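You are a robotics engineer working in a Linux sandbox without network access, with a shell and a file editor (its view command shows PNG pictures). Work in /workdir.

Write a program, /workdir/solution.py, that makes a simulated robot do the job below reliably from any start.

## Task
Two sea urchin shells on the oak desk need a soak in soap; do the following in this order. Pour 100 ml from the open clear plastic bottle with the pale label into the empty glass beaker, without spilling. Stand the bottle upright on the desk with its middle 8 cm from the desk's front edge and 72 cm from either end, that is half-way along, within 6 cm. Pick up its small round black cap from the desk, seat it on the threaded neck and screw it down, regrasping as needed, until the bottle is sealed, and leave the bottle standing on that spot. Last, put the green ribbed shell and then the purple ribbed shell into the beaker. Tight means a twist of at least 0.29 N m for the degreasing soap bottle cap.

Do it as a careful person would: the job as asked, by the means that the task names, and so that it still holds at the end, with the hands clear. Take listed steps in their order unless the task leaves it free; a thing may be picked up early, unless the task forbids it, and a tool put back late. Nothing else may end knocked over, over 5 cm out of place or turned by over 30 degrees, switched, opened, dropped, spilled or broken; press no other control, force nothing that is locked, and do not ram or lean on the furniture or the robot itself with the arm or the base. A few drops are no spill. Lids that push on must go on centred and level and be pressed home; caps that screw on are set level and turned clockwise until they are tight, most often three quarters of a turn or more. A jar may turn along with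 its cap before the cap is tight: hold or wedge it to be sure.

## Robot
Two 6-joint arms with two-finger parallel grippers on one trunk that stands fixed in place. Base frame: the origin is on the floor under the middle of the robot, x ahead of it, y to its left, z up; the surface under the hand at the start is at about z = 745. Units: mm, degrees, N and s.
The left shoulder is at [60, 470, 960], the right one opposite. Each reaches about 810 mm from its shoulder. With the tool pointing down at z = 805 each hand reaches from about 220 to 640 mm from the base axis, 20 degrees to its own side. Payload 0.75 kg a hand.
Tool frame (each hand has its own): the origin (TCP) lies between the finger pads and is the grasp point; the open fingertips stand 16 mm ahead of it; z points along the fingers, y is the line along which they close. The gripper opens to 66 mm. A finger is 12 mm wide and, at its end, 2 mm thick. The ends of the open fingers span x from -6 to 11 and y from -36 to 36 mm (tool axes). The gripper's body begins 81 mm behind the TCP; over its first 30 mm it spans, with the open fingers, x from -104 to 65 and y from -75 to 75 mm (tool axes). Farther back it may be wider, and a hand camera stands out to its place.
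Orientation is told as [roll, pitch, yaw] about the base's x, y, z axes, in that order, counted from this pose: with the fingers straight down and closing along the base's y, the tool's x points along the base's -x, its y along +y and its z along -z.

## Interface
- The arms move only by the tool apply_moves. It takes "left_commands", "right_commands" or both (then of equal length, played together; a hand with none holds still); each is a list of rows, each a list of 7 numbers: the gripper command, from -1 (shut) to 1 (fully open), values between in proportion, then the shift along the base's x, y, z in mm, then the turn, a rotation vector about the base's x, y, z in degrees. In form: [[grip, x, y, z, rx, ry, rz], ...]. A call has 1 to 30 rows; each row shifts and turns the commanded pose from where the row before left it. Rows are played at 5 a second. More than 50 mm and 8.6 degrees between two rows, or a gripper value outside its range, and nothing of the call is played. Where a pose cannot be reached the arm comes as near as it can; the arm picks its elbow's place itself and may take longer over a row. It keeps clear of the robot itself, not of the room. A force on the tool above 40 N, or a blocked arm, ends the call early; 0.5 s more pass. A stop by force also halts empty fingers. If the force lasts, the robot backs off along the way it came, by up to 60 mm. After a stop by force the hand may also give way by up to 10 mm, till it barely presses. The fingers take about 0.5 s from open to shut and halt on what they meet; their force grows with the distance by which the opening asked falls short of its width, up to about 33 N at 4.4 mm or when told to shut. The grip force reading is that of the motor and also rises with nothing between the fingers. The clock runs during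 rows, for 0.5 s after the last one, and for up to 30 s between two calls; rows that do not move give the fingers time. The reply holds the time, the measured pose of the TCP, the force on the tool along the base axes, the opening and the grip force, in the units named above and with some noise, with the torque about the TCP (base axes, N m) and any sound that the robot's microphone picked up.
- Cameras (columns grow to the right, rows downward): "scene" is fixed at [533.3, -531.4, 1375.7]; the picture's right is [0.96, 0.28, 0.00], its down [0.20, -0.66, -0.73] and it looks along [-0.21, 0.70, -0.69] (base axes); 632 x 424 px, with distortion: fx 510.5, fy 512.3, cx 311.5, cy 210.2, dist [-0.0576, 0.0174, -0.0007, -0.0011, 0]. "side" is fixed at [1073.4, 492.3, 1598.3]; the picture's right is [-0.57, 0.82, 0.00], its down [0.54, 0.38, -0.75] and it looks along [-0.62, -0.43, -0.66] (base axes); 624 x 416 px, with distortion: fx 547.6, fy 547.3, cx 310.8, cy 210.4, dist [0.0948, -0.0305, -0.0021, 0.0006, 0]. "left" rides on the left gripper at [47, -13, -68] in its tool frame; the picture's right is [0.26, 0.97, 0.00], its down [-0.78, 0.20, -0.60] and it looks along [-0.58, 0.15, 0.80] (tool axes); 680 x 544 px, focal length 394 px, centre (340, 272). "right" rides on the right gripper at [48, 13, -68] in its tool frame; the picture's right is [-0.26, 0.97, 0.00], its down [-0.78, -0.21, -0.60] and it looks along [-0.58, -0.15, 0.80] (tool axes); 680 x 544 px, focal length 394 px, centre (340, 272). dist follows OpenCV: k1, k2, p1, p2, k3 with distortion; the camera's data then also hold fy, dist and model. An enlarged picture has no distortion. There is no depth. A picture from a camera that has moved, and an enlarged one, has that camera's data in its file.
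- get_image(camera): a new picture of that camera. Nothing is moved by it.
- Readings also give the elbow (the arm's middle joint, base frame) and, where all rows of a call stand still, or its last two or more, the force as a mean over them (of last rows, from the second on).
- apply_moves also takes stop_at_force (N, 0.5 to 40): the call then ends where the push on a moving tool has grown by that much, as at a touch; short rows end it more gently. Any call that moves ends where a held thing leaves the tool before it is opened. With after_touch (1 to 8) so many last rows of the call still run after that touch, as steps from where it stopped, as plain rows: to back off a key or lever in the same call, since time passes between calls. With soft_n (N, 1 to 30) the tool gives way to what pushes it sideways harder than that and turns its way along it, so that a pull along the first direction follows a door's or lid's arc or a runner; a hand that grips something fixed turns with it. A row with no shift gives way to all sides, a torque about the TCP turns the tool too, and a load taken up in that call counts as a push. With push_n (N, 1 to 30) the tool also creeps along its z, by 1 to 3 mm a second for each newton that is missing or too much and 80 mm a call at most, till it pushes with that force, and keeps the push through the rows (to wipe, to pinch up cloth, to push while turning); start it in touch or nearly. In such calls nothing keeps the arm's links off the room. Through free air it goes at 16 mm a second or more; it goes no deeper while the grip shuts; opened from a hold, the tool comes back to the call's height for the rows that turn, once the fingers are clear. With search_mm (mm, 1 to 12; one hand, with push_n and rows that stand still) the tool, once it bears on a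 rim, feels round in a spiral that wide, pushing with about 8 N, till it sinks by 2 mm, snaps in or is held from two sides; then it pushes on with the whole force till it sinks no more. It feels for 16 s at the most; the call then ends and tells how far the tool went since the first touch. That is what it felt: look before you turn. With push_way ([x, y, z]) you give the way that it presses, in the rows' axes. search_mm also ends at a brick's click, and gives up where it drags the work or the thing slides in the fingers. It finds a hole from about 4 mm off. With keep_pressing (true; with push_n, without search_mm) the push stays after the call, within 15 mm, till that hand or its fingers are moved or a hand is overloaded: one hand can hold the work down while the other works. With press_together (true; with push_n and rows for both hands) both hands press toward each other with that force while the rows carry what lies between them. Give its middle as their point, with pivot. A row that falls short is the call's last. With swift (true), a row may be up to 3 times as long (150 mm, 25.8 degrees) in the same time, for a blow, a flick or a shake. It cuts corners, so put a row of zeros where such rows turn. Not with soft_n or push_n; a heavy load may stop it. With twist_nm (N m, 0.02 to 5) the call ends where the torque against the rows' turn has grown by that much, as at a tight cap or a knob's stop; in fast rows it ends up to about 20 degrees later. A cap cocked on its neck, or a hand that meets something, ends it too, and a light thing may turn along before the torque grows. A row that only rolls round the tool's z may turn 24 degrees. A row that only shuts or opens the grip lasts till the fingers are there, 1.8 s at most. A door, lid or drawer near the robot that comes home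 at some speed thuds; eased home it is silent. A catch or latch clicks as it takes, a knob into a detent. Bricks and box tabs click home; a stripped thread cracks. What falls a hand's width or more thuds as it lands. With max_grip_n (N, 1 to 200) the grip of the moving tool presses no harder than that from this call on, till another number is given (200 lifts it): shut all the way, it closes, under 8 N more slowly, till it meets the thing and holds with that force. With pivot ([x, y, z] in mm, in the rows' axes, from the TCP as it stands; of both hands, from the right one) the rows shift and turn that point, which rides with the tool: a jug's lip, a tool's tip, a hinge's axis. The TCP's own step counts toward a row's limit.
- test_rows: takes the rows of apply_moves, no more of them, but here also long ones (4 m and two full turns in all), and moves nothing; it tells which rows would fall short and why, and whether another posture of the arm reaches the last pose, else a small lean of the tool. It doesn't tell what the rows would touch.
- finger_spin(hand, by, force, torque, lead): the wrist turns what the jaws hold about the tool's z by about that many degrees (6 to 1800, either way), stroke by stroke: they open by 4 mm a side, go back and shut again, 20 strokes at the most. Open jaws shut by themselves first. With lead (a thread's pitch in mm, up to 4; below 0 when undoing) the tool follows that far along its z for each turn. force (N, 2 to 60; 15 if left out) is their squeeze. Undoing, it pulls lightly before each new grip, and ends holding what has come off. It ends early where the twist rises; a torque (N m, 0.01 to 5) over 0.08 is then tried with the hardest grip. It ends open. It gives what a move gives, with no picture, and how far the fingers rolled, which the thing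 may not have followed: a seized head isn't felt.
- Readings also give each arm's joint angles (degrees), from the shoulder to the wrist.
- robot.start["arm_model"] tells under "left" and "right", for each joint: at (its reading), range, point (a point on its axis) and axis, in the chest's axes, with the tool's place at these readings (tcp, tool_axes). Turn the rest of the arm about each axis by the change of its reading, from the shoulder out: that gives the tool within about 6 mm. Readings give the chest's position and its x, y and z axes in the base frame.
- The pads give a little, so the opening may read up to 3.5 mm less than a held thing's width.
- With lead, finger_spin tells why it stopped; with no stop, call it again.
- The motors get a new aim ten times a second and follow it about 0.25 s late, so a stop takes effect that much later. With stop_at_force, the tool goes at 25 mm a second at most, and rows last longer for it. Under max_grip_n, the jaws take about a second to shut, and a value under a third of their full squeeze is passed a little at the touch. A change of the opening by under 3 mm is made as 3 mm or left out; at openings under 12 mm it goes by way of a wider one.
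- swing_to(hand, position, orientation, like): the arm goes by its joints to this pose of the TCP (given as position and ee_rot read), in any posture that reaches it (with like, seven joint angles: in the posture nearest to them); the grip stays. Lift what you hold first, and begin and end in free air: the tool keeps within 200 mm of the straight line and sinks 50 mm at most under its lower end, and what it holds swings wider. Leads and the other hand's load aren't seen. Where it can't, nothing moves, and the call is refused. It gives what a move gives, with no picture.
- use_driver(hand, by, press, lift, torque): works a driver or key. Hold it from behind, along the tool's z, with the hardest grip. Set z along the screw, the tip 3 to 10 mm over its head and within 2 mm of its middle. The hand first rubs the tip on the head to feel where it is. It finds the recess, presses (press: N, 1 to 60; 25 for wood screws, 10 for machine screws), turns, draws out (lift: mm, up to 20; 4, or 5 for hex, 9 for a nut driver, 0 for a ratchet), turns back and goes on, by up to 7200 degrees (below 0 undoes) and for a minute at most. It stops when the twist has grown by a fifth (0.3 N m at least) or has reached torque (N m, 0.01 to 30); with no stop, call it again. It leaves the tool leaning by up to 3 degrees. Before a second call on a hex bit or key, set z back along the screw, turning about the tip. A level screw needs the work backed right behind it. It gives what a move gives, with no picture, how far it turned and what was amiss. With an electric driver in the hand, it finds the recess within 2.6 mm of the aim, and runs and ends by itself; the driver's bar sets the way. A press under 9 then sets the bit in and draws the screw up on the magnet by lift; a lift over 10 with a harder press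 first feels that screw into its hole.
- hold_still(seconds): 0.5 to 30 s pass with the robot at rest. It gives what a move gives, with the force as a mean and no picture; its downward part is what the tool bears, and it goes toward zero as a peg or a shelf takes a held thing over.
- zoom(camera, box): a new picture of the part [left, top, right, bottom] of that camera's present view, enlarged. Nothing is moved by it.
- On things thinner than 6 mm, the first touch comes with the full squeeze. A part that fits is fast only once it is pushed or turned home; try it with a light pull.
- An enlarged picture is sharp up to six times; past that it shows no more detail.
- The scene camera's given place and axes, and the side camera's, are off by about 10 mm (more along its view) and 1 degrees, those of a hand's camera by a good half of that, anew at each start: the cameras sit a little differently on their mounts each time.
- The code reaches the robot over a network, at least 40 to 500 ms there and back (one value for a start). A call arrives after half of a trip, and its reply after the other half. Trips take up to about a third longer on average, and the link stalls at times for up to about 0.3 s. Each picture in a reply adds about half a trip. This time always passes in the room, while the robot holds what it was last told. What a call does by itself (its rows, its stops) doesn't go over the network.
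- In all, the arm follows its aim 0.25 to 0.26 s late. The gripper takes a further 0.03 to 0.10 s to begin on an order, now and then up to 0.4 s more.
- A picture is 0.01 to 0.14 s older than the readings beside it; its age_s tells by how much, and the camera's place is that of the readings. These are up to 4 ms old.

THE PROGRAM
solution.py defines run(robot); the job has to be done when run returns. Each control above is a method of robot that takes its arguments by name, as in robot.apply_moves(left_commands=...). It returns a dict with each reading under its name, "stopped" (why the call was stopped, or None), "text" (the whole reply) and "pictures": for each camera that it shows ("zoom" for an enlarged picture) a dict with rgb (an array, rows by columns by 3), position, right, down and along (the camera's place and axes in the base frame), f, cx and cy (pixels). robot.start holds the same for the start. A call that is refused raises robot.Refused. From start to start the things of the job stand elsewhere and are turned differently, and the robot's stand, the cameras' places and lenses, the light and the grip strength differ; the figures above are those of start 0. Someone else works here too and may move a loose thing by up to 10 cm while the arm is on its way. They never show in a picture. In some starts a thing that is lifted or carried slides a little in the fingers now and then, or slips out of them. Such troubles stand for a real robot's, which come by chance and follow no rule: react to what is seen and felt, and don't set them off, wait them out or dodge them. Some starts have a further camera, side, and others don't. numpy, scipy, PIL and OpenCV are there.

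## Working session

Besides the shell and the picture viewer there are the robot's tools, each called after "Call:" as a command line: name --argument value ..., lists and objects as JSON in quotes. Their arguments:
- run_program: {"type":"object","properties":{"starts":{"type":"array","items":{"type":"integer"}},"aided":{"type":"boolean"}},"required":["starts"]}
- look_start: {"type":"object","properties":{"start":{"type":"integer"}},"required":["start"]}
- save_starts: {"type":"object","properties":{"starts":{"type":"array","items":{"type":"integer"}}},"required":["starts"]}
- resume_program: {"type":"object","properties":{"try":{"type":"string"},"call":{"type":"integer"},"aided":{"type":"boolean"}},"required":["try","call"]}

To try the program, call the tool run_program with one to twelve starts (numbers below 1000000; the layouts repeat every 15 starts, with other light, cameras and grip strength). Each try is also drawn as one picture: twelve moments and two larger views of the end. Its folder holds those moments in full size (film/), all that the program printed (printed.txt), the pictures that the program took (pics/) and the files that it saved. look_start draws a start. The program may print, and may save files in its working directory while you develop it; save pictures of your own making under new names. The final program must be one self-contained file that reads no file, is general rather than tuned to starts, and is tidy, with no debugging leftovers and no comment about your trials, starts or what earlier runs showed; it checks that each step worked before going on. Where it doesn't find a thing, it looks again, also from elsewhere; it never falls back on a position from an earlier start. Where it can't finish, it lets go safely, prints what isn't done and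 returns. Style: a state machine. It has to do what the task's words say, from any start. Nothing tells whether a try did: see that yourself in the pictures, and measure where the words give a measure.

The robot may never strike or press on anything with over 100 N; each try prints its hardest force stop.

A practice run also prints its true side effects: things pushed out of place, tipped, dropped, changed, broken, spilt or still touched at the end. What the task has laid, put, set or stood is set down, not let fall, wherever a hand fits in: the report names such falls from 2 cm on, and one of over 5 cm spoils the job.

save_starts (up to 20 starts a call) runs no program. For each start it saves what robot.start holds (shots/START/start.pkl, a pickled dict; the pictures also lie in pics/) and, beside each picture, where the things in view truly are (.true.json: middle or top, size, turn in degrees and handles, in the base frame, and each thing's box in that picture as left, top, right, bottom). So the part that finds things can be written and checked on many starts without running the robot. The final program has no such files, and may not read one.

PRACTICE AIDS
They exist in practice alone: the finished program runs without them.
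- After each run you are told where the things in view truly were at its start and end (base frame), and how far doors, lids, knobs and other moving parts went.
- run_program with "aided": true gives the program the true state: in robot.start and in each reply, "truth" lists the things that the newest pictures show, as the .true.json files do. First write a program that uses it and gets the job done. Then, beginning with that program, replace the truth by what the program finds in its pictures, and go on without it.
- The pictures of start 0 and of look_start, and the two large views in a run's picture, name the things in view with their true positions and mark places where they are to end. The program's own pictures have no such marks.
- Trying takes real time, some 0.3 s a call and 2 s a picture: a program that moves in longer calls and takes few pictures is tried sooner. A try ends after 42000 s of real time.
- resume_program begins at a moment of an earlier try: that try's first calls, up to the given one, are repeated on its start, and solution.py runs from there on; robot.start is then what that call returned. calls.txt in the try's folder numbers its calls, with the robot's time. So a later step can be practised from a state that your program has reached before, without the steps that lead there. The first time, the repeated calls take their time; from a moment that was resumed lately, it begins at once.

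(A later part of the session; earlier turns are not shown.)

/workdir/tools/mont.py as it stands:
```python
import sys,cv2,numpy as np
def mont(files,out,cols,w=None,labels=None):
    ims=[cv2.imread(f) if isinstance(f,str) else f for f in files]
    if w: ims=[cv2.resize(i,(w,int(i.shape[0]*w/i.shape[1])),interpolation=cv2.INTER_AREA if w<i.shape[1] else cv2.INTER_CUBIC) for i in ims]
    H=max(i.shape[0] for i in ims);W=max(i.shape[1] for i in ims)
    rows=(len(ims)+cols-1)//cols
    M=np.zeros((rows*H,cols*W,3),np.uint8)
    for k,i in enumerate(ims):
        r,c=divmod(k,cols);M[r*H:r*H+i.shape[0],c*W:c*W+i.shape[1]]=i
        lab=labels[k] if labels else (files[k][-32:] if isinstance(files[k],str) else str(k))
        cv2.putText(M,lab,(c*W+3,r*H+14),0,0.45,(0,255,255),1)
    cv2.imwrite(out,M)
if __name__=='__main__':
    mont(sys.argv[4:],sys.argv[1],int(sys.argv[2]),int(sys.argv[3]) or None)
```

```bash
cd /workdir && cat src/p70_crew.py src/p75_hold.py src/p78_handle.py
```

```text
# ---------------------------------------------------------------------------
# Moving among the things, and keeping track of them
# ---------------------------------------------------------------------------

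# The left hand's survey poses (x, y, z, azimuth, dip); the right hand's are their mirror.
SURVEY = [(330, 300, 1090, -30, 105), (330, 120, 1080, 20, 100), (450, 180, 1000, 100, 95),
          (350, 420, 1100, 45, 80), (300, 200, 1000, 0, 60), (330, 30, 980, -30, 80),
          (380, 260, 990, -85, 55), (400, 100, 1040, -90, 95), (470, 170, 1000, -170, 90),
          (420, 250, 980, -20, 100)]
CLOSE_SIGHTS = (170.0, 220.0, 280.0, 350.0, 430.0), (42.0, 55.0, 70.0, 85.0)    # mm, degrees
FAR_SIGHTS = (330.0, 390.0, 450.0), (55.0, 70.0, 85.0)
WORK_AREA = np.array([(215.0, -460.0), (760.0, 500.0)])


def around(place, reach):
    return place[:2] - reach, place[:2] + reach


class Crew(Rig):
    """Both arms with their knowledge of the desk."""

    def __init__(self, robot):
        super().__init__(robot)
        self.world = World(self.arms)
        self.calibration = Calibration(self.arms)

    def go(self, arm, joints, ignore=(), within=None):
        """Takes the arm to this posture through free air."""
        path = self.world.route(arm, joints, ignore)
        if path is None:
            raise Setback(f"the {arm.name} arm has no free way")
        self.follow(arm, path, rest=3)
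        if within:
            self.settle(arm, joints, within)

    def park(self, arm):
        if joint_distance(arm.joints, arm.home) > 5.0:
            self.go(arm, arm.home)

    def glide(self, arm, place, axes=None, speed=12.0, **options):
        """Moves the tool straight to a pose, with no regard to what it may touch."""
        poses = [arm.pose, (place, arm.pose[1] if axes is None else axes)]
        path = arm.kin.straight(poses, np.sign(arm.joints[4]))
        if np.isnan(path).any():
            raise Setback(f"the {arm.name} arm cannot reach that far")
        return self.follow(arm, path, speed, **options)

    def look_at(self, arm, target, distances, elevations, ignore=(), unlike=(), crowd=None):
        """A picture of target from a near vantage, away from those of the views in unlike."""
        joints, eyes = self.world.vantages(arm, target, distances, elevations, ignore, crowd)
        cost = (joint_distance(joints, arm.joints) + 0.5 * np.linalg.norm(eyes - target, axis=1)
                + 400.0 * (0.8 - unit(eyes - target)[:, 2]).clip(0.0))
        for view in unlike:
            cost += 300.0 * (unit(eyes - target) @ unit(view.origin - target) - 0.6).clip(0.0)
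        for choice in joints[np.argsort(cost)[:4]]:
            path = self.world.route(arm, choice)
            if path is not None:
                self.follow(arm, path, rest=4)
                arm.learn()
                return self.look(arm)
        return None

    def nearest_first(self, place):
        return sorted(self.arms, key=lambda arm: level_distance(arm.kin.shoulder, place))

    def calibrate(self):
        for arm in self.arms:
            self.park(arm)
        for arm in self.arms:
            for x, y, z, azimuth, dip in SURVEY:
                joints = arm.kin.inverse(np.array([x, arm.side * y, z], float),
                                         tool_axes(arm.side * azimuth, dip))
                self.follow(arm, [joints], speed=35.0, rest=4)
                arm.learn()
                self.calibration.add(self.look(arm))
            self.follow(arm, [arm.home], speed=35.0)
        self.calibration.solve()

    def spot(self, name, views, area=WORK_AREA, rising=False):
        """Notes the thing's place if the views show it; with rising, also its height."""
        shape, world = SHAPES[name], self.world
        foot_z = world.places[name][2] if name in world.places else world.top
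        best, found = 0.0, None
        for rough, score in scan(shape, views, *area, foot_z + shape.height):
            centre, fit, seen = refine(shape, views, rough, free=np.eye(3) if rising else LEVEL)
            log("spot", name, len(views), centre, "%.2f %.2f %.1f" % (score, fit, seen))
            if (fit > shape.least_fit and seen > 0.7 and score * fit > best
                    and world.plausible(name, centre)):
                best, found = score * fit, centre - shape.height * UP
        if found is not None:
            world.places[name] = found
        return found is not None

    def find_things(self):
        """Looks for all things in the survey's pictures."""
        places = self.world.places
        for name in SHAPES:
            if self.spot(name, self.calibration.views, rising=True):
                self.world.top = np.median([foot[2] for foot in places.values()])

    def search(self, name, busy=()):
        """Looks for the thing from higher up: round its last place, then all over the desk."""
        world, desk = self.world, self.world.desk
        last = world.places.get(name)
        tour = [] if last is None else [(last, around(last, 160.0))] * 3
        tour += [(desk.point(along, depth), WORK_AREA) for depth in (200.0, 110.0, 280.0)
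                 for along in (40.0, -120.0, 200.0, -280.0)]
        views = []
        for target, area in tour:
            for arm in self.nearest_first(target):
                view = None if arm in busy else self.look_at(arm, target, *FAR_SIGHTS, (name,),
                                                             views[-2:])
                if view:
                    views.append(view)
                    self.park(arm)
                    if self.spot(name, views[-1:], area) or self.spot(name, views[-3:], area):
                        return
                    break
        raise Setback(f"the {name} was not found")

    def locate(self, name, arm, crowd=None):
        """Measures the thing's place anew with this arm's camera, and gives the picture."""
        shape, places, misses = SHAPES[name], self.world.places, []
        foot = places[name]
        centre = foot + shape.height * UP
        while len(misses) < 3:
            view = self.look_at(arm, centre, *CLOSE_SIGHTS, (name,), misses, crowd)
            if view is None:
                raise Setback(f"the {arm.name} hand gets no sight of the {name}")
            if np.linalg.norm(view.origin - centre) > 250.0:
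                close = self.zoom(view, centre + circle(shape.radius + 30.0, 8))
                if self.spot(name, [close], around(foot, 15.0)):
                    return close
            if self.spot(name, [view], around(foot, 130.0)):
                if level_distance(places[name], foot) > 20.0:
                    raise Setback(f"the {name} has been moved")
                return view
            misses.append(view)
        raise Missing(name)

    def find_desk(self):
        """Finds the front edge, then looks along it until an end of it is clear."""
        things = np.array(list(self.world.places.values()))
        views = list(self.calibration.views)
        point, inward = front_edge(views, things, self.world.top)
        self.world.desk = Desk(point + SPOT_DEPTH * inward, inward)
        along = np.cross(UP, inward)
        point = point + along * ((things.mean(axis=0) - point) @ along)
        for out in (750.0, -750.0, 880.0, -880.0, 620.0, -620.0):
            target = point + out * along
            arm = self.nearest_first(target)[0]
            view = self.look_at(arm, target, (430, 520, 610, 700), (42, 50, 60, 75))
            if view:
                views.append(view)
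                self.park(arm)
                middle, sure = edge_middle(views, point, inward)
                log("desk", out, middle + SPOT_DEPTH * inward, sure)
                if sure:
                    self.world.desk.spot = middle + SPOT_DEPTH * inward
                    return
        raise Setback("the ends of the desk were not found")


# ---------------------------------------------------------------------------
# Ways to hold things
# ---------------------------------------------------------------------------

# Balls (height, radius) along the axis of each thing that is carried.
CARRIED = {"bottle": [(20, 32), (50, 32), (80, 32), (104, 30), (128, 21), (148, 18)],
           "cap": [(8, 18)], "green shell": [(12, 20)], "purple shell": [(12, 21)]}
# The squeeze for each thing, and the least and the most that the opening then reads.
GRIPS = {"bottle": (200.0, 46.0, 61.5), "cap": (14.0, 27.0, 37.0),
         "green shell": (6.0, 33.0, 45.0), "purple shell": (6.0, 35.0, 47.0)}
FULL_OPENING = 66.0
APPROACH = 65.0             # the last, straight part of the way to a thing
LIFT = 32.0                 # things are carried this far over the desk where they can be


@dataclass
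class Hold:
    """How a thing sits in the fingers."""
    name: str
    upright: np.ndarray     # the tool's axes when it stands upright, at azimuth 0
    foot: np.ndarray        # the middle of its foot, tool axes
    bend: float             # the posture of the wrist

    @classmethod
    def planned(cls, name, dip, height, gripped_at, bend):
        """The thing's axis, at this height, passes through gripped_at (tool axes)."""
        upright = tool_axes(0.0, dip)
        return cls(name, upright, np.array(gripped_at) - height * (UP @ upright), bend)

    @property
    def axis(self):
        return UP @ self.upright

    @property
    def load(self):
        return np.array([np.r_[self.foot + z * self.axis, r] for z, r in CARRIED[self.name]])

    def pose(self, foot, azimuth):
        """The tool's pose that stands the thing's foot there."""
        axes = axis_turn(2, azimuth) @ self.upright
        return foot - axes @ self.foot, axes

    def point(self, pose, height=0.0):
        """Where the thing's axis is at this height, for this pose of the tool."""
        return pose[0] + pose[1] @ (self.foot + height * self.axis)

    def azimuth(self, axes):
        return bearing((axes @ self.upright.T)[..., 0])


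def fingertip_holds(name):
    """Holds of a low thing from above, each with a cost that grows with the hand's slant."""
    return [(Hold.planned(name, dip, SHAPES[name].height, (2.0, 0.0, 11.0), bend),
             (90.0 - dip) / 6.0)
            for dip in (90.0, 82.0, 74.0, 66.0, 58.0, 52.0) for bend in (1.0, -1.0)]


def azimuths_for(arm, place, spread=60.0):
    """Directions in which the hand may point at this place, and how awkward each is."""
    offsets = np.arange(-spread, spread + 1.0, 5.0)
    return bearing(place - arm.kin.shoulder) + offsets, (offsets / 25.0) ** 2


def way_cost(world, arm, joints, least=6.0, **options):
    """How poor each way (a row of postures) is; infinite if it is blocked or jerky."""
    room = world.room(arm, joints, low=True, **options).min(axis=-1)
    smooth = np.abs(np.diff(joints, axis=-2)).max(axis=(-1, -2)) < 40.0
    stretch = ((62.0 - joints[..., 2].min(axis=-1)).clip(0.0) / 7.0) ** 2
    limp = (15.0 - np.abs(joints[..., 4]).min(axis=-1)).clip(0.0) / 2.0
    cost = ((30.0 - room).clip(0.0) / 6.0) ** 2 + stretch + limp
    return np.where(smooth & (room > least), cost, np.inf)


def approaches(world, arm, hold, foot, **options):
    """Azimuths from which the open hand can reach the thing along its z, and their costs."""
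    azimuths, cost = azimuths_for(arm, foot)
    place, axes = hold.pose(foot, azimuths[:, None])
    joints = arm.kin.inverse(place - np.linspace(0.0, APPROACH, 4)[:, None] * axes[..., 2], axes,
                             hold.bend)
    return azimuths, cost + way_cost(world, arm, joints, opening=FULL_OPENING, load=NO_LOAD,
                                     ignore=(hold.name,), **options)


@dataclass
class Grasp:
    cost: float
    arm: Arm
    hold: Hold
    azimuth: float


def grasp_at(world, arm, hold, foot, extra=0.0, **options):
    """The best way for this arm to have this hold on a thing that stands at foot."""
    azimuths, costs = approaches(world, arm, hold, foot, **options)
    return Grasp(costs.min() + extra, arm, hold, azimuths[costs.argmin()])


def cheapest(ways, what):
    best = min(ways, key=lambda way: way.cost, default=None)
    if best is None or not np.isfinite(best.cost):
        raise Setback(f"there is no way to {what}")
    return best


def carrying_path(world, arm, place, axes):
    """Postures that take the held thing, upright and as low as it can go, to this pose of
    the tool: up, across or round what is in the way, and down."""
    (start, start_axes), hold = arm.pose, arm.hold
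    crowd = world.crowd(arm)
    halfway = from_rotvec(to_rotvec(axes @ start_axes.T) / 2.0) @ start_axes
    aside = np.cross(UP, unit((place - start) * [1, 1, 0]))
    lowest = max(start[2], place[2], world.top + LIFT - (axes @ hold.foot)[2])
    best, best_cost = None, np.inf
    for rise, detour in itertools.product((0, 20, 45, 75, 110, 150), (0, 50, -50, 100, -100, 160, -160)):
        if 0.1 * rise + 0.01 * abs(detour) < best_cost:
            via = (start + place) / 2.0 + detour * aside
            level = [(np.r_[point[:2], lowest + rise], turn)
                     for point, turn in ((start, start_axes), (via, halfway), (place, axes))]
            path = arm.kin.straight([(start, start_axes), *level, (place, axes)], hold.bend)
            room = world.room(arm, path, low=True, crowd=crowd)
            wanted = min(room[0], room[-1], 22.0) - 2.0
            cost = 0.1 * rise + 0.01 * abs(detour) + max(wanted - room.min(), 0.0)
            if (room.min() > max(min(wanted, 8.0), -50.0) and cost < best_cost
                    and np.abs(np.diff(path, axis=0)).max() < 20.0):
                best, best_cost = path, cost
    if best is None:
        raise Setback(f"there is no free way for the {hold.name}")
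    return best


# ---------------------------------------------------------------------------
# Picking up and setting down
# ---------------------------------------------------------------------------

class Handler(Crew):

    def confirm(self, name, views, free=LEVEL, foot=None):
        """Checks that the views show the thing about where it is noted; gives its place."""
        shape = SHAPES[name]
        noted = (self.world.places[name] if foot is None else foot) + shape.height * UP
        centre, fit, seen = refine(shape, views, noted, free=free)
        log("confirm", name, len(views), centre - noted, "%.2f %.1f" % (fit, seen))
        if fit < shape.least_fit or seen < 0.45:
            raise Missing(name)
        return centre - shape.height * UP

    def grasp(self, way):
        """Measures the thing's place, reaches for it and shuts the fingers on it."""
        arm, hold, places = way.arm, way.hold, self.world.places
        self.set_grip(arm, FULL_OPENING)
        afar = self.locate(hold.name, arm)
        place, axes = hold.pose(places[hold.name], way.azimuth)
        self.go(arm, arm.kin.inverse(place - APPROACH * axes[:, 2], axes, hold.bend), within=2.0)
        near = self.look(arm)
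        self.confirm(hold.name, [near], near.axes.T[:2])
        if unit(near.origin - place) @ unit(afar.origin - place) < 0.9:
            places[hold.name] = self.confirm(hold.name, [afar, near], np.eye(3))
        else:
            places[hold.name] = self.confirm(hold.name, [near])
        place, axes = hold.pose(places[hold.name], way.azimuth)
        self.ease(arm, place - (45.0 if hold.name == "bottle" else 22.0) * axes[:, 2], axes)
        self.confirm(hold.name, [self.look(arm)], near.axes.T[:2])
        self.ease(arm, place, axes)
        self.squeeze(arm, hold.name)

    def pick_up(self, way):
        self.grasp(way)
        way.arm.hold = way.hold
        del self.world.places[way.hold.name]
        self.glide(way.arm, way.arm.pose[0] + LIFT * UP, rest=3)
        way.arm.learn()
        self.check_hold(way.arm)

    def ease(self, arm, place, axes, within=1.0):
        """Glides slowly to a pose in free air and settles there."""
        self.glide(arm, place, axes, speed=8.0, rest=2)
        self.settle(arm, arm.solve(place, axes), within)

    def squeeze(self, arm, name, force=None):
        usual, least, most = GRIPS[name]
        self.set_grip(arm, 0.0, force or usual)
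        log("squeeze", name, arm.width, self.reply[arm.name + "_gripper_force"])
        if not least < arm.width < most:
            raise Missing(name, "is not between the fingers")

    def check_hold(self, arm):
        if arm.width < GRIPS[arm.hold.name][1]:
            raise Missing(arm.hold.name, "has slipped out of the fingers")

    def carry(self, arm, place, axes, within=1.5):
        path = carrying_path(self.world, arm, place, axes)
        self.follow(arm, path, speed=20.0, rest=3)
        self.settle(arm, path[-1], within)
        self.check_hold(arm)

    def set_down(self, arm, foot, azimuth):
        """Stands the held thing on the desk and lets go of it."""
        place, axes = arm.hold.pose(foot, azimuth)
        self.carry(arm, place + 15.0 * UP, axes)
        self.glide(arm, place - 3.0 * UP, axes, speed=4.0, rest=2)
        self.let_go(arm)

    def let_go(self, arm):
        """Opens the fingers and draws the hand back, noting the place of what it held."""
        if arm.hold:
            self.world.places[arm.hold.name] = np.r_[arm.hold.point(arm.pose)[:2], self.world.top]
            arm.hold = None
        self.set_grip(arm, FULL_OPENING)
        place, axes = arm.pose
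        self.glide(arm, place - APPROACH * axes[:, 2], rest=2)

    def withdraw(self, arm):
        """Takes a hand that holds nothing back and up, out of the way of all things."""
        if joint_distance(arm.joints, arm.home) > 5.0:
            with contextlib.suppress(Setback):
                if arm.hold or arm.pose[0][2] < self.world.top + 200.0:
                    self.let_go(arm)
                    raised = arm.joints - [0.0, 15.0, 0.0, 0.0, 0.0, 0.0]
                    if self.world.room(arm, raised[None], crowd=self.world.crowd(arm)) > 10.0:
                        self.follow(arm, [raised])
            self.set_grip(arm, FULL_OPENING)
            self.park(arm)
```

```bash
cd /workdir && cat src/p80_pour.py src/p85_cap.py
```

```text
# ---------------------------------------------------------------------------
# Pouring
# ---------------------------------------------------------------------------

BOTTLE_HEIGHT, NECK_RADIUS = 158.0, 13.0
# For each tilt, where the lip goes: how far short of the beaker's axis, how far over its rim.
TILTS = (0.0, 20.0, 40.0, 55.0, 65.0, 75.0, 85.0, 100.0)
LIP_SHORT = (88.0, 66.0, 42.0, 24.0, 14.0, 12.0, 11.0, 9.0)
LIP_OVER = (98.0, 98.0, 89.0, 70.0, 52.0, 33.0, 22.0, 17.0)


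def pour_pose(hold, beaker, azimuth, side, tilt):
    """The tool's pose for the bottle tilted to the hand's left (side 1) or right (-1)."""
    tilt = np.asarray(tilt, float)
    frame = axis_turn(2, azimuth)
    axes = frame @ axis_turn(0, -side * tilt) @ hold.upright
    lip = hold.foot + np.array([0.0, side * NECK_RADIUS, BOTTLE_HEIGHT]) @ hold.upright
    short, over = (np.interp(tilt, TILTS, table)[..., None] for table in (LIP_SHORT, LIP_OVER))
    aim = beaker + (SHAPES["beaker"].height + over) * UP - side * short * frame[..., 1]
    return aim - axes @ lip, axes


@dataclass
class PourWay:
    cost: float
    azimuth: float
    side: float


def pour_ways(world, arm, hold, start):
    """Ways to tilt the bottle, brought from start, over the beaker; the best come first."""
    beaker, ways = world.places["beaker"], []
    azimuths, awkward = azimuths_for(arm, beaker, 50.0)
    for side in (1.0, -1.0):
        places, axes = pour_pose(hold, beaker, azimuths[:, None], side, np.arange(0.0, 105.0, 8.0))
        joints = arm.kin.inverse(places, axes, hold.bend)
        in_sight = 3.0 * side * arm.side        # the bottle had best be beyond the watcher
        cost = awkward + in_sight + 0.02 * level_distance(places[:, 0], start) + np.maximum(
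            way_cost(world, arm, joints, 5.0, opening=58.0, load=NO_LOAD, ignore=("bottle",)),
            way_cost(world, arm, joints, 8.0, opening=58.0, load=hold.load,
                     ignore=("bottle", "beaker")))
        ways += [PourWay(*way, side) for way in zip(cost, azimuths) if np.isfinite(way[0])]
    return sorted(ways, key=lambda way: way.cost)


def pouring_holds():
    return [Hold.planned("bottle", dip, 75.0, (0.0, 0.0, -7.0), -1.0) for dip in (16.0, 23.0)]


class Gauge:
    """Reads the beaker's content from where its walls look unlike those of the empty one.
    The liquid spans from the near edge of its bottom to the far edge of its surface."""

    RADIUS, ML_PER_MM = 32.85, 3.39
    MENISCUS = 0.5                  # the visible span falls short of the depth by this
    HEIGHTS = np.arange(-36.0, 80.0, 0.25)

    def __init__(self, empty, foot):
        self.foot = foot
        self.empty = self.walls(empty)

    def walls(self, view):
        """Log colours on the near and on the far wall, by height and spoke."""
        spokes = heading(bearing(self.foot - view.origin) + np.linspace(-45.0, 45.0, 31))
        rungs = self.foot + self.HEIGHTS[:, None, None] * UP
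        logs = np.log(cv2.GaussianBlur(view.rgb.astype(np.float32), (0, 0), 1.2) + 8.0)
        return np.array([sampled(logs, view.project(rungs + way * self.RADIUS * spokes))
                         for way in (-1.0, 1.0)])

    def between(self, low, high):
        return (self.HEIGHTS > low) & (self.HEIGHTS < high)

    @property
    def backdrop(self):
        """How bright it is behind the place where the surface's far edge will be."""
        return np.exp(np.nanmedian(self.empty[1, self.between(22.0, 40.0), :, 0], axis=1)).min()

    def read(self, view):
        """The content in ml; a puddle that does not yet cover the bottom gives up to 20."""
        walls = self.walls(view)
        change = np.nan_to_num(self.empty - walls)
        change -= np.median(change[:, self.between(55.0, 80.0)], axis=(0, 1, 2))
        near, far = np.abs(change).max(axis=-1)
        if np.median(near[self.between(5.0, 9.0)], axis=1).mean() < 0.35:
            self.empty[1, self.between(8.0, 80.0)] = walls[1, self.between(8.0, 80.0)]
            return 20.0 * np.mean(np.median(far[self.between(-12.0, 3.0)], axis=1) > 0.3)
        bottom = self.border(near[::-1], self.HEIGHTS[::-1], self.between(-6.0, 9.0)[::-1])
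        top = self.border(far, self.HEIGHTS, self.between(0.0, 65.0))
        return self.ML_PER_MM * (top - bottom + self.MENISCUS)

    @staticmethod
    def border(change, heights, allowed):
        """The height at which the change ends sharply; shadows end softly."""
        wet = np.minimum(change, 0.6)
        step = ndimage.correlate1d(wet, np.r_[np.ones(7), 0.0, -np.ones(7)] / 7.0, axis=0)
        extent = np.cumsum((np.median(wet, axis=1) - 0.3) * allowed) / 60.0
        return heights[np.where(allowed, np.median(step, axis=1) + extent, -np.inf).argmax()]


class Pouring:
    """One pour, watched by the other hand's camera.

    The soap clings in the neck until the bottle is tipped some degrees past the tilt at
    which it stops running. So the bottle is tipped slowly until the first gush comes;
    for the rest it is tipped briefly too far and left at the tilt that gives the amount."""

    FIRST_TILT, LAST_TILT = 66.0, 104.0
    ML_PER_DEGREE = 10.0
    CLING = 7.5                     # degrees from where it stops to where it starts anew
    CLOSE_ENOUGH = 7.0

    def __init__(self, crew, arm, way):
        self.crew, self.arm, self.way = crew, arm, way
        self.watcher = crew.other(arm)
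        self.beaker = crew.world.places["beaker"]
        self.tilt = self.stops_at = self.content = 0.0
        self.overview = self.gauge = None

    def pose(self, tilt):
        return pour_pose(self.arm.hold, self.beaker, self.way.azimuth, self.way.side, tilt)

    def joints(self, tilts):
        return self.arm.kin.inverse(*self.pose(tilts), self.arm.hold.bend)

    def crowd(self):
        """Balls over all that the pouring arm sweeps through."""
        return self.crew.world.balls(self.arm, self.joints(np.arange(0.0, 105.0, 13.0)))

    def vantages(self):
        """The watcher's postures, the best first: near, low, and with oak behind the beaker."""
        world, target = self.crew.world, self.beaker + 30.0 * UP
        joints, eyes = world.vantages(self.watcher, target, (230, 280, 340, 400, 470),
                                      (15, 20, 26, 33), ("beaker",), self.crowd(), 34.0)
        sights = unit(target - eyes)
        cost = (np.abs(np.degrees(np.arcsin(-sights[:, 2])) - 20.0)
                + 0.06 * np.linalg.norm(target - eyes, axis=1)
                + 25.0 * (sights @ world.desk.inward).clip(0.0)
                + 0.04 * joint_distance(joints, self.watcher.joints))
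        return joints[np.argsort(cost)], sights[np.argsort(cost)]

    def watchable(self):
        """Whether the watcher can check the beaker's place from above, then watch it fill."""
        above, _ = self.crew.world.vantages(self.watcher, self.beaker + SHAPES["beaker"].height * UP,
                                            *CLOSE_SIGHTS, ("beaker",), self.crowd())
        return len(above) > 10 and len(self.vantages()[0]) > 10

    def picture(self):
        corners = np.vstack([circle(42.0, 12) + self.beaker + z * UP for z in (-5.0, 90.0)])
        return self.crew.zoom(self.overview, corners)

    def post_watcher(self):
        """Takes the watcher to where it has a good sight of the beaker's lower half."""
        joints, sights = self.vantages()
        tried = []
        for posture, sight in zip(joints, sights):
            if len(tried) < 3 and all(sight @ other < 0.96 for other in tried):
                tried.append(sight)
                self.crew.go(self.watcher, posture, within=3.0)
                self.overview = self.crew.look(self.watcher)
                view = self.picture(); self.crew.keep("gref", view)
                self.gauge = Gauge(view, self.beaker)
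                log("backdrop", self.gauge.backdrop)
                if self.gauge.backdrop > 45.0:
                    return
        if self.gauge is None:
            raise Setback("there is no place from which to watch the beaker")

    def swing(self, tilt):
        count = int(abs(tilt - self.tilt) / 4.0) + 2
        path = self.joints(np.linspace(self.tilt, tilt, count)[1:])
        self.crew.follow(self.arm, path, speed=20.0, rest=3)
        self.tilt = tilt

    def tip(self, *tilts):
        """Plays one row for each tilt."""
        stopped = self.crew.send(self.arm, self.arm.orders_along(self.joints(np.array(tilts))))
        if stopped:
            raise Setback(f"the pouring arm was stopped: {stopped}")
        self.tilt = tilts[-1]

    def await_calm(self):
        """Reads the beaker's content once nothing more is running into it."""
        for _ in range(12):
            view = self.picture()
            before, self.content = self.content, self.gauge.read(view)
            if self.content > 0: self.crew.keep("g%d" % self.crew.robot.count, view); log("  read", round(self.content))
            if abs(self.content - before) < 2.0:
                return
            self.crew.pause(1.0)

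    def aim(self):
        """Brings the bottle's mouth over the beaker, checks that the beaker is still there,
        and posts the watcher."""
        crew = self.crew
        crew.carry(self.arm, *self.pose(0.0))
        crew.ring("carried", self.arm)
        crew.locate("beaker", self.watcher, self.crowd())
        seen, crew.world.places["beaker"] = crew.world.places["beaker"], self.beaker
        log("watcher sees", seen - self.beaker)
        if level_distance(seen, self.beaker) > 10.0:
            raise Missing("beaker")
        self.swing(self.FIRST_TILT)
        crew.settle(self.arm, self.joints(self.tilt), 1.0)
        crew.ring("tilted", self.arm)
        mouth = circle(60.0, 8) + seen + SHAPES["beaker"].height * UP
        view = crew.zoom(crew.look(self.watcher), mouth)
        crew.keep("mouth", view)
        crew.confirm("beaker", [view], foot=seen)
        self.post_watcher()

    def fill(self):
        """Pours until the beaker holds the amount; what it holds is then in content."""
        while self.content < 24.0 and self.tilt < self.LAST_TILT:
            self.tip(self.tilt + 1.0, self.tilt + 1.0)
            self.await_calm()
            self.stops_at = self.tilt
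        log("first gush", self.tilt, self.content)
        cling = self.CLING
        while (self.content < POUR_ML - self.CLOSE_ENOUGH
               and self.stops_at + cling < self.LAST_TILT + 6.0):
            lacking = POUR_ML - self.content
            rest = self.stops_at + lacking / self.ML_PER_DEGREE
            peak = max(self.stops_at + cling, rest)
            dwell = [peak] * int(np.clip(lacking / 12.0, 1, 3))
            self.tip((self.tilt + peak) / 2.0, *dwell, (peak + rest) / 2.0, rest, rest)
            self.await_calm()
            log("tip", rest, peak, len(dwell), self.content)
            if POUR_ML - self.content < lacking - 3.0:
                self.stops_at, cling = rest, self.CLING
            else:
                cling += 1.0


# ---------------------------------------------------------------------------
# Capping
# ---------------------------------------------------------------------------

def steadying_holds():
    """Level holds of the standing bottle, which leave room over its neck."""
    return [Hold.planned("bottle", dip, height, (0.0, 0.0, -2.0), -1.0)
            for dip, height in ((9.0, 82.0), (15.0, 74.0))]


@dataclass
class CapWay:
    cost: float
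    steadying: Grasp        # of the bottle, by the other hand
    hold: Hold              # of the cap
    stroke: np.ndarray      # the azimuths through which the hand turns the cap


def strokes(world, arm, hold, top, crowd):
    """The best stroke (cost, azimuths) by which this hold turns a cap on the bottle."""
    azimuths = bearing(top - arm.kin.shoulder) + np.arange(100.0, -101.0, -10.0)
    feet = top + np.array([-14.0, 10.0, 35.0])[:, None] * UP
    joints = arm.kin.inverse(*hold.pose(feet, azimuths[:, None]), hold.bend)
    costs = way_cost(world, arm, joints, opening=50.0, load=NO_LOAD, ignore=("bottle", "cap"),
                     crowd=crowd)
    ways = [(costs[first:first + count].max() + 60.0 / (count - 1), azimuths[first:first + count])
            for count in (6, 8, 10, 13) for first in range(len(azimuths) - count + 1)]
    return min(ways, key=lambda way: way[0])


def cap_ways(world, foot):
    """Ways to steady the bottle that stands at foot with one hand and cap it with the other."""
    world = world.imagined("bottle", foot)
    for holder, capper in itertools.permutations(world.arms):
        holds = [(hold, extra + grasp_at(world, capper, hold, world.places["cap"]).cost)
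                 for hold, extra in fingertip_holds("cap")]
        holds = sorted((pair for pair in holds if np.isfinite(pair[1])), key=lambda pair: pair[1])
        for steady in steadying_holds():
            azimuths, costs = approaches(world, holder, steady, foot)
            for k in np.argsort(costs)[:9:4]:
                if np.isfinite(costs[k]):
                    joints = holder.kin.inverse(*steady.pose(foot, azimuths[k]), steady.bend)
                    crowd = world.balls(holder, joints, 56.0, NO_LOAD)
                    for hold, extra in holds[:5]:
                        cost, stroke = strokes(world, capper, hold, foot + BOTTLE_HEIGHT * UP, crowd)
                        yield CapWay(costs[k] + extra + cost,
                                     Grasp(costs[k], holder, steady, azimuths[k]), hold, stroke)


class Capping:
    """Seats the held cap on the bottle, which the other hand steadies, and screws it down."""

    def __init__(self, crew, arm, stroke):
        self.crew, self.arm, self.stroke = crew, arm, stroke
        self.hold = arm.hold
        self.top = crew.world.places["bottle"] + BOTTLE_HEIGHT * UP

    def pose(self, height, azimuth):
        """The tool's pose with the cap's lower edge this far over the bottle's top."""
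        return self.hold.pose(self.top + height * UP, azimuth)

    def joints(self, height, azimuths):
        return self.arm.kin.inverse(*self.pose(height, np.array(azimuths)), self.hold.bend)

    @property
    def height(self):
        return (self.hold.point(self.arm.pose) - self.top)[2]

    def measure_cap(self):
        """Finds how the cap sits in the fingers."""
        shape, (_, axes) = SHAPES["cap"], self.arm.pose
        expected = self.hold.point(self.arm.pose, shape.height)
        view = self.crew.look(self.arm)
        centre, fit, seen = refine(shape, [view], expected, axes @ self.hold.axis, axes.T)
        log("cap in hand", (centre - expected) @ axes, fit, seen)
        self.crew.keep("caphand", view)
        if fit < 0.2:
            raise Setback("the cap is not seen between the fingers")
        self.hold.foot = self.hold.foot + (centre - expected) @ axes

    def aim(self):
        """Measures the neck from just over it."""
        collar = self.top - (BOTTLE_HEIGHT - SHAPES["bottle"].height) * UP
        view = self.crew.look(self.arm)
        centre, fit, seen = refine(SHAPES["bottle"], [view], collar)
        log("neck", centre - collar, fit, seen)
        self.crew.keep("neck", view)
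        if fit > 0.15:
            self.top = self.top + centre - collar

    def report(self, tag):
        arm = self.arm
        log(tag, "t %.0f" % self.crew.reply["t"], self.hold.point(arm.pose) - self.top, "az %.0f" % self.hold.azimuth(arm.pose[1]),
            "F", arm.force, "M", arm.moment, "w", arm.width, self.crew.reply["stopped"], self.crew.tr("cap"))

    def seat(self):
        crew, arm, azimuth = self.crew, self.arm, self.stroke[0]
        crew.carry(arm, *self.pose(28.0, azimuth))
        self.aim()
        crew.ease(arm, *self.pose(3.0, azimuth), within=0.6)
        self.report("over")
        crew.glide(arm, *self.pose(-13.0, azimuth), speed=2.5, rest=3)
        self.report("seated")

    def screw(self):
        crew, arm = self.crew, self.arm
        total = 0
        for k in range(5):
            z = self.height - 3.0
            azimuths = np.arange(self.stroke[0], self.stroke[-1] - 0.1, -4.0)[1:]
            out = []
            for part in np.array_split(azimuths, 3 if k < 2 else len(azimuths)):
                crew.send(arm, arm.orders_along(self.joints(z, part)))
                out.append("%.0f/%.0f:%.2f,%.2f" % (part[-1], self.hold.azimuth(arm.pose[1]), -arm.moment @ arm.pose[1][:, 2], -self.crew.holder.moment[2]))
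                if "ound" in crew.reply["text"]: out.append(crew.reply["text"][-200:])
            log(" ".join(out)); self.report("turned")
            self.regrip()

    def regrip(self):
        crew, arm = self.crew, self.arm
        height = self.height
        azimuth = self.hold.azimuth(arm.pose[1])
        crew.send(arm, arm.orders_along([self.joints(height, azimuth + 1.0)]))
        crew.set_grip(arm, 52.0)
        path = self.joints(height, np.linspace(azimuth, self.stroke[0], 12))
        crew.follow(arm, path, rest=2)
        crew.settle(arm, path[-1], 1.0)
        crew.squeeze(arm, "cap", 200.0)
```

```bash
cd /workdir && cat src/p88_shell.py src/p90_job.py dev/lib.py
```

```text
# ---------------------------------------------------------------------------
# Shells
# ---------------------------------------------------------------------------

RELEASE_PLAY = 5.0          # the fingers open by this much to let a shell go
RELAY_COST = 15.0
HOVER = 35.0                # a shell waits this far over the place where it is let go


def finger_points(opening):
    """Points along the outer edges of both fingers, tool axes."""
    table = np.array(FINGER[::-1], float)
    z = np.arange(-50.0, 17.0, 2.0)
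    low, high, outer = (np.interp(z, table[:, 0], table[:, k]) for k in (1, 2, 4))
    return np.vstack([np.column_stack([x, side * (outer + opening / 2.0 - 33.0), z])
                      for x in (low, high) for side in (1.0, -1.0)])


def release_place(hold, axes, opening):
    """Where the tool, turned like axes, holds a shell lowest in the beaker's mouth; from
    the beaker's foot."""
    middle = axes @ (hold.foot + SHAPES[hold.name].height * hold.axis)
    fingers = finger_points(opening) @ axes.T - middle
    too_wide = np.hypot(fingers[:, 0], fingers[:, 1]) > Gauge.RADIUS - 3.0
    return (SHAPES["beaker"].height + 2.0 - fingers[too_wide, 2].min()) * UP - middle


@dataclass
class Drop:
    cost: float
    axes: np.ndarray
    bend: float


def drops(world, arm, hold):
    """Ways for this arm to lower a shell into the beaker's mouth."""
    beaker = world.places["beaker"]
    azimuths, awkward = azimuths_for(arm, beaker)
    for dip, bend in itertools.product((90.0, 80.0, 70.0, 60.0, 50.0, 42.0), (1.0, -1.0)):
        axes = tool_axes(azimuths, dip)
        offset = release_place(hold, tool_axes(0.0, dip), 48.0)
        places = beaker + axis_turn(2, azimuths) @ offset
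        joints = arm.kin.inverse(places[:, None] + np.array([0.0, HOVER])[:, None] * UP,
                                 axes[:, None], bend)
        costs = awkward + (90.0 - dip) / 4.0 + way_cost(
            world, arm, joints, opening=48.0, load=NO_LOAD, ignore=("beaker", hold.name))
        yield Drop(costs.min(), axes[costs.argmin()], bend)


def best_grasp(world, arm, name, foot):
    world = world.imagined(name, foot)
    return min((grasp_at(world, arm, hold, foot, extra) for hold, extra in fingertip_holds(name)),
               key=lambda way: way.cost)


@dataclass
class ShellWay:
    cost: float
    grasp: Grasp
    relay: np.ndarray | None    # where the shell is first laid down for the other hand


def shell_ways(world, name):
    for arm, other in itertools.permutations(world.arms):
        grasp = best_grasp(world, arm, name, world.places[name])
        direct, second = (min(drop.cost for drop in drops(world, hand, grasp.hold))
                          for hand in (arm, other))
        yield ShellWay(grasp.cost + direct, grasp, None)
        if np.isfinite(grasp.cost) and second + RELAY_COST < direct:
            for foot in free_spots(world, name)[:5]:
                laying = grasp_at(world.imagined(name, foot), arm, grasp.hold, foot)
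                cost = laying.cost + best_grasp(world, other, name, foot).cost + second
                yield ShellWay(grasp.cost + cost + RELAY_COST, grasp, foot)


def free_spots(world, name):
    """Bare places near the desk's front for a thing; those nearest to both arms first."""
    feet = world.desk.point(*grid(np.arange(-340.0, 121.0, 20.0), np.arange(60.0, 201.0, 20.0)))
    feet[:, 2] = world.top
    apart = np.min([level_distance(feet, foot) for other, foot in world.places.items()
                    if other != name], axis=0)
    reach = np.max([level_distance(feet, arm.kin.shoulder) for arm in world.arms], axis=0)
    cost = reach + 2.0 * (130.0 - apart).clip(0.0)
    return feet[[k for k in np.argsort(cost) if apart[k] > 75.0]]


# ---------------------------------------------------------------------------
# The job
# ---------------------------------------------------------------------------

SHELLS = ("green shell", "purple shell")
SPOT_PLAY = 24.0            # the bottle may be stood this far off the spot, to be in reach
SPOT_LIMIT = 42.0           # found farther off than this, it is stood anew


class Job(Handler):
    """The state machine. Each state is a method that gives the name of the next one, or
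    raises a Setback; then the hands recover and the state is tried again."""

    # Where a state needs a thing in the hand: the state that fetches it.
    FETCHED_BY = {"aim_bottle": "take_bottle", "pour": "take_bottle",
                  "stand_bottle": "take_bottle", "seat_cap": "take_cap", "screw_cap": "take_cap",
                  "pass_shell": "take_shell", "drop_shell": "take_shell"}
    MOST_SETBACKS = 5       # in any one state

    def __init__(self, robot):
        super().__init__(robot)
        self.to_do = ["pour the soap", "stand the bottle on its spot", "screw the cap down",
                      *(f"put the {name} into the beaker" for name in SHELLS)]
        self.shells = list(SHELLS)
        self.foot = None        # where the bottle is to stand
        self.holder = None      # the arm that steadies the bottle
        self.pouring = self.cap_way = self.capping = self.relay = None

    def run(self, state="survey"):
        setbacks, trouble = collections.Counter(), None
        while state != "done":
            try:
                if trouble:
                    state = self.recover(state, trouble)
                self.checkpoint(state)
                state, trouble = getattr(self, state)(), None
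            except Setback as setback:
                print(f"Setback in {state}: {setback}")
                log(f"SETBACK in {state}: {setback}")
                trouble = setback
                setbacks[state] += 1
                if setbacks[state] >= self.MOST_SETBACKS:
                    return self.give_up()
        print("The job is done.")

    @property
    def carrier(self):
        return next((arm for arm in self.arms if arm.hold), None)

    def tick_off(self, step):
        self.to_do = [other for other in self.to_do if other != step]

    def recover(self, state, trouble):
        """Clears the empty hands away, finds what is missing, and gives the state to go on in."""
        missing = trouble.name if isinstance(trouble, Missing) else None
        carrier = self.carrier
        if carrier and carrier.hold.name == missing:
            self.withdraw(carrier)
        elif state == "aim_bottle" and self.pouring:
            self.pouring.swing(0.0)
        if missing == "bottle":
            self.holder = None
        if state != "pour" or not self.carrier:
            for arm in self.arms:
                if not arm.hold and arm is not self.holder:
                    self.withdraw(arm)
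        if missing:
            self.search(missing, busy=[arm for arm in self.arms if arm.hold or arm is self.holder])
        return state if self.carrier else self.FETCHED_BY.get(state, state)

    def give_up(self):
        """Sets down what is held, clears the hands and tells what is not done."""
        carrier = self.carrier
        if carrier:
            with contextlib.suppress(Setback):
                if self.pouring:
                    self.pouring.swing(0.0)
                if not self.capping or self.capping.height > -4.0:
                    spots = free_spots(self.world, carrier.hold.name)
                    ways = [grasp_at(self.world, carrier, carrier.hold, foot) for foot in spots]
                    best = int(np.argmin([way.cost for way in ways]))
                    self.set_down(carrier, spots[best], ways[best].azimuth)
        for arm in sorted(self.arms, key=lambda arm: arm is self.holder):
            with contextlib.suppress(Setback):
                self.withdraw(arm)
        print("Not done: " + "; ".join(self.to_do))

    def survey(self):
        """Calibrates the arms, and finds the things and the desk."""
        self.calibrate()
        self.find_things()
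        self.find_desk()
        for name in SHAPES:
            if name not in self.world.places:
                self.search(name)
        return "take_bottle"

    def choose_foot(self):
        """Where, close to the asked spot, both hands can work on the bottle best."""
        spot = np.r_[self.world.desk.spot[:2], self.world.top]
        feet = np.vstack([spot, spot + circle(SPOT_PLAY, 8)])
        costs = [min((way.cost for way in cap_ways(self.world, foot)), default=np.inf)
                 + 0.12 * level_distance(foot, spot) for foot in feet]
        return feet[np.argmin(costs)]

    def take_bottle(self):
        world, ways = self.world, []
        foot, self.foot = world.places["bottle"], self.choose_foot()
        to_pour = "pour the soap" in self.to_do
        for arm, hold in itertools.product(self.arms, pouring_holds()):
            cost = grasp_at(world.imagined("bottle", self.foot), arm, hold, self.foot).cost
            if to_pour:
                cost += min((way.cost for way in pour_ways(world, arm, hold, foot)), default=np.inf)
            ways.append(grasp_at(world, arm, hold, foot, cost))
        way = cheapest(ways, "take the bottle")
        if to_pour:
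            self.locate("beaker", way.arm)
        self.pick_up(way)
        self.ring("lifted", way.arm)
        return "aim_bottle" if to_pour else "stand_bottle"

    def aim_bottle(self):
        arm = self.carrier
        pourings = (Pouring(self, arm, way)
                    for way in pour_ways(self.world, arm, arm.hold, arm.pose[0]))
        self.pouring = next((pouring for pouring in pourings if pouring.watchable()), None)
        if self.pouring is None:
            raise Setback("there is no way to pour")
        self.pouring.aim()
        return "pour"

    def pour(self):
        self.pouring.fill()
        self.pouring.swing(0.0)
        self.keep("gend", self.pouring.picture()); log("end read", self.pouring.gauge.read(self.kept["gend"])); self.kept["bk"] = self.pouring.beaker; self.ring("poured", self.carrier)
        print(f"Poured {self.pouring.content:.0f} ml.")
        self.tick_off("pour the soap")
        self.park(self.pouring.watcher)
        self.pouring = None
        return "stand_bottle"

    def stand_bottle(self):
        arm = self.carrier
        way = cheapest([grasp_at(self.world, arm, arm.hold, self.foot)], "stand the bottle")
        self.set_down(arm, self.foot, way.azimuth)
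        self.park(arm)
        return "steady_bottle"

    def steady_bottle(self):
        foot = self.world.places["bottle"]
        ways = [way for way in cap_ways(self.world, foot) if np.isfinite(way.cost)]
        if not ways or level_distance(foot, self.world.desk.spot) > SPOT_LIMIT:
            return "take_bottle"
        self.cap_way = way = cheapest(ways, "cap the bottle")
        log("cap way", way.cost, way.steadying.arm.name, way.steadying.azimuth, way.hold.axis, way.hold.bend, way.stroke[[0, -1]])
        self.grasp(way.steadying)
        self.holder = way.steadying.arm
        self.world.places["bottle"] = way.steadying.hold.point(self.holder.pose)
        self.tick_off("stand the bottle on its spot")
        return "take_cap"

    def take_cap(self):
        if self.holder is None:
            return "steady_bottle"
        capper = self.other(self.holder)
        self.locate("bottle", capper)
        way = grasp_at(self.world, capper, copy.copy(self.cap_way.hold), self.world.places["cap"],
                       crowd=self.world.crowd(capper))
        self.pick_up(cheapest([way], "take the cap"))
        return "seat_cap"

    def seat_cap(self):
        self.capping = Capping(self, self.carrier, self.cap_way.stroke)
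        self.capping.measure_cap()
        self.capping.seat()
        return "screw_cap"

    def screw_cap(self):
        self.capping.screw()
        self.tick_off("screw the cap down")
        self.capping.arm.hold = self.capping = None
        return "free_bottle"

    def free_bottle(self):
        for arm in (self.other(self.holder), self.holder):
            self.withdraw(arm)
        self.holder = None
        return "take_shell"

    def take_shell(self):
        way = cheapest(shell_ways(self.world, self.shells[0]), f"take the {self.shells[0]}")
        arm, self.relay = way.grasp.arm, way.relay
        log("shell way", self.shells[0], arm.name, way.cost, way.grasp.hold.axis, way.relay)
        self.park(self.other(arm))
        if self.relay is None:
            self.locate("beaker", arm)
        self.pick_up(way.grasp)
        return "drop_shell" if self.relay is None else "pass_shell"

    def pass_shell(self):
        """Lays the shell down within the other hand's reach."""
        arm = self.carrier
        way = cheapest([grasp_at(self.world, arm, arm.hold, self.relay)], "lay the shell down")
        self.set_down(arm, self.relay, way.azimuth)
        return "take_shell"

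    def drop_shell(self):
        arm, places = self.carrier, self.world.places
        hold, opening = arm.hold, arm.width + RELEASE_PLAY
        drop = cheapest(drops(self.world, arm, hold), "reach the beaker")
        offset = release_place(hold, drop.axes, opening + 1.0)
        self.go(arm, arm.kin.inverse(places["beaker"] + offset + HOVER * UP, drop.axes, drop.bend),
                within=2.0)
        self.check_hold(arm)
        places["beaker"] = self.confirm("beaker", [self.look(arm)])
        place = places["beaker"] + offset
        self.ease(arm, place + 18.0 * UP, drop.axes)
        self.confirm("beaker", [self.look(arm)])
        self.ease(arm, place, drop.axes)
        self.check_hold(arm)
        arm.hold = None
        self.set_grip(arm, opening)
        self.glide(arm, place + HOVER * UP, speed=8.0, rest=2)
        self.set_grip(arm, FULL_OPENING)
        self.keep("after" + hold.name[0], self.look(arm))
        self.tick_off(f"put the {self.shells.pop(0)} into the beaker")
        return "take_shell" if self.shells else "clear_hands"

    def clear_hands(self):
        for arm in self.arms:
            self.park(arm)
        return "done"


def run(robot):
    Job(robot).run()
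import glob,pickle,sys,os
exec(compile(''.join(open(f).read() for f in sorted(glob.glob('/workdir/src/p*.py'))),'/workdir/view/all.py','exec'))
open('/workdir/view/all.py','w').write(''.join(open(f).read() for f in sorted(glob.glob('/workdir/src/p*.py'))))
np.set_printoptions(suppress=True,linewidth=200,precision=2)

import warnings; warnings.simplefilter('ignore')
sys.path.insert(0,'/workdir/tools')
from mont import mont
LAY={0:(-135,(488,92),(459,-39),(625,99),(566,170),(450,-164),(523,-81)),1:(-90,(380,210),(397,89),(510,349),(380,320),(506,-53),(555,114)),2:(-135,(488,92),(430,-4),(547,20),(566,170),(349,-168),(503,-81)),3:(-90,(330,210),(419,256),(510,262),(330,320),(444,22),(445,124)),4:(-90,(380,160),(449,250),(534,135),(380,270),(458,-26),(425,85)),5:(-90,(380,160),(373,69),(525,296),(380,270),(463,88),(518,150)),6:(-135,(488,21),(439,-120),(601,-107),(566,99),(438,-282),(522,-185)),7:(-90,(380,210),(393,246),(525,279),(380,320),(475,21),(554,42)),8:(-90,(380,160),(431,148),(541,299),(380,270),(528,-48),(463,44)),9:(-90,(430,160),(496,107),(587,247),(430,270),(471,0),(546,-20)),10:(-90,(330,210),(390,48),(433,253),(330,320),(487,0),(428,143)),11:(-135,(382,-85),(427,-188),(521,-63),(460,-7),(337,-248),(418,-291)),12:(-135,(488,21),(392,-66),(606,-68),(566,99),(405,-285),(535,-176)),13:(-90,(330,160),(384,169),(501,187),(330,270),(433,-16),(511,99)),14:(-90,(330,210),(323,75),(461,258),(330,320),(420,58),(497,110))}
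NAMES=['goal','bottle','beaker','cap','green shell','purple shell']
def true_xy(s,name): return np.array(LAY[s%15][1+NAMES.index(name)],float)
def load_cal(s):
    arms,V,*_=pickle.load(open(f'/workdir/runs/006_start{s}/cal.pkl','rb'))
    for v in V: v.place()
    return arms,V
def fake_world(s):
    st=pickle.load(open(f'/workdir/shots/{s%15}/start.pkl','rb'))
    arms=[Arm(n,st) for n in ('left','right')]
    for a in arms: a.motor=a.home.copy()
    w=World(arms)
    w.places={n:np.r_[true_xy(s,n),745.] for n in NAMES[1:]}
    w.desk=Desk(np.r_[true_xy(s,'goal'),745.],heading(LAY[s%15][0]+90.))
    return arms,w
_LOG=[None]
def log(*a):
    if _LOG[0] is None: _LOG[0]=open('out.txt','w') if not os.getcwd().endswith('dev') else sys.stdout
    print(*a,file=_LOG[0],flush=True)
def load_run(path):
    key,arms,world,views,pairs,cov=pickle.load(open(path,'rb'))
    for v in views: v.tones=None
    return arms,world,views
def dev_crew(robot,cls=None):
    """a crew with the cached calibration of this start"""
    c=(cls or Crew)(robot)
    key=np.r_[robot.start['left_position'],robot.start['right_position']]
    for path in sorted(glob.glob('/workdir/dev/cache/*.pkl')):
        k,zs,places,top,spot,inward,s=pickle.load(open(path,'rb'))
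        if np.abs(k-key).max()<1.0:
            for a,(z,m,e) in zip(c.arms,zs): a.zero,a.mount,a.extra_lead=z,m,e
            c.world.places,c.world.top,c.world.desk=places,top,Desk(spot,inward)
            c.s=s
            for a in c.arms: c.park(a)
            return c
    raise RuntimeError('no cache')
def save(name,view):
    rgb=view.rgb if hasattr(view,'rgb') else view
    cv2.imwrite(name,rgb[...,::-1])
def truth(reply,*words):
    return [(t['name'],t.get('centre'),{k:v for k,v in t.items() if k not in('name','centre','size','box','yaw','foot_top_z')}) for t in reply.get('truth',[]) if any(w in t['name'] for w in words)]
def _keep(self,name,view):
    self.__dict__.setdefault('kept',{})[name]=view; view.tones=None
    save(name+'.png',view); pickle.dump(self.kept,open('kept.pkl','wb'))
def _tr(self,word):
    if 'truth' not in self.robot.start: return ''
    out={}
    for cam in ('scene','left'):
        for t in self.robot.get_image(camera=cam).get('truth',[]):
            if word in t['name']: out[tuple(t['centre'])]={k:v for k,v in t.items() if k not in('name','centre','size','box','foot_top_z')}
        if out: break
    return out
Crew.keep=_keep; Crew.tr=_tr
class Counting:
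    def __init__(s,r,n=0): s._r=r; s.count=n
    def __getattr__(s,k):
        v=getattr(s._r,k)
        if k in('start','Refused'): return v
        def f(**a):
            s.count+=1; r=v(**a)
            if r.get('sound') or 'ound' in r.get('text','').replace('around',''): log('SOUND',s.count,r['text'][-160:].replace('\n',' '))
            return r
        return f
def _checkpoint(self,state):
    self.pause(0.5)
    log('##',state,'call',self.robot.count,'t %.0f'%self.reply['t'])
    r,k,cal=self.robot,self.__dict__.pop('kept',{}),self.calibration; self.robot=None; self.calibration=None
    pickle.dump((self,state,r.count),open('cp_%.2f.pkl'%self.reply['t'],'wb')); self.robot,self.kept,self.calibration=r,k,cal
def _ring(self,tag,arm):
    v=self.look(arm); pose=arm.pose; c0=arm.hold.point(pose,142.)
    c,fit,seen=refine(SHAPES['bottle'],[v],c0,pose[1]@arm.hold.axis,v.axes.T[:2]); log('ring',tag,(c-c0)@v.axes,'%.2f %.1f'%(fit,seen),arm.width,self.tr('soap bottle')); self.keep('ring'+tag,v)
Job.checkpoint=_checkpoint; Crew.ring=_ring
def _keep(self,name,view):
    self.__dict__.setdefault('kept',{})[name]=view; view.tones=None
Crew.keep=_keep
def dev_run(robot,cached=True,state='take_bottle',prep=None):
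    import traceback
    c=None
    try:
        if robot.start['t']>0:
            path=sorted(glob.glob('/workdir/runs/*/cp_%.2f.pkl'%robot.start['t']))[-1]
            c,state,n=pickle.load(open(path,'rb')); c.robot=Counting(robot,n)
        else:
            try: assert cached; c=dev_crew(Counting(robot),Job)
            except (RuntimeError,AssertionError): c=Job(Counting(robot)); state='survey'
        if prep: state=prep(c) or state
        c.run(state)
    except Exception: log(traceback.format_exc()[-900:]); print('EXC')
    pickle.dump(getattr(c,'kept',{}),open('kept.pkl','wb'))
```

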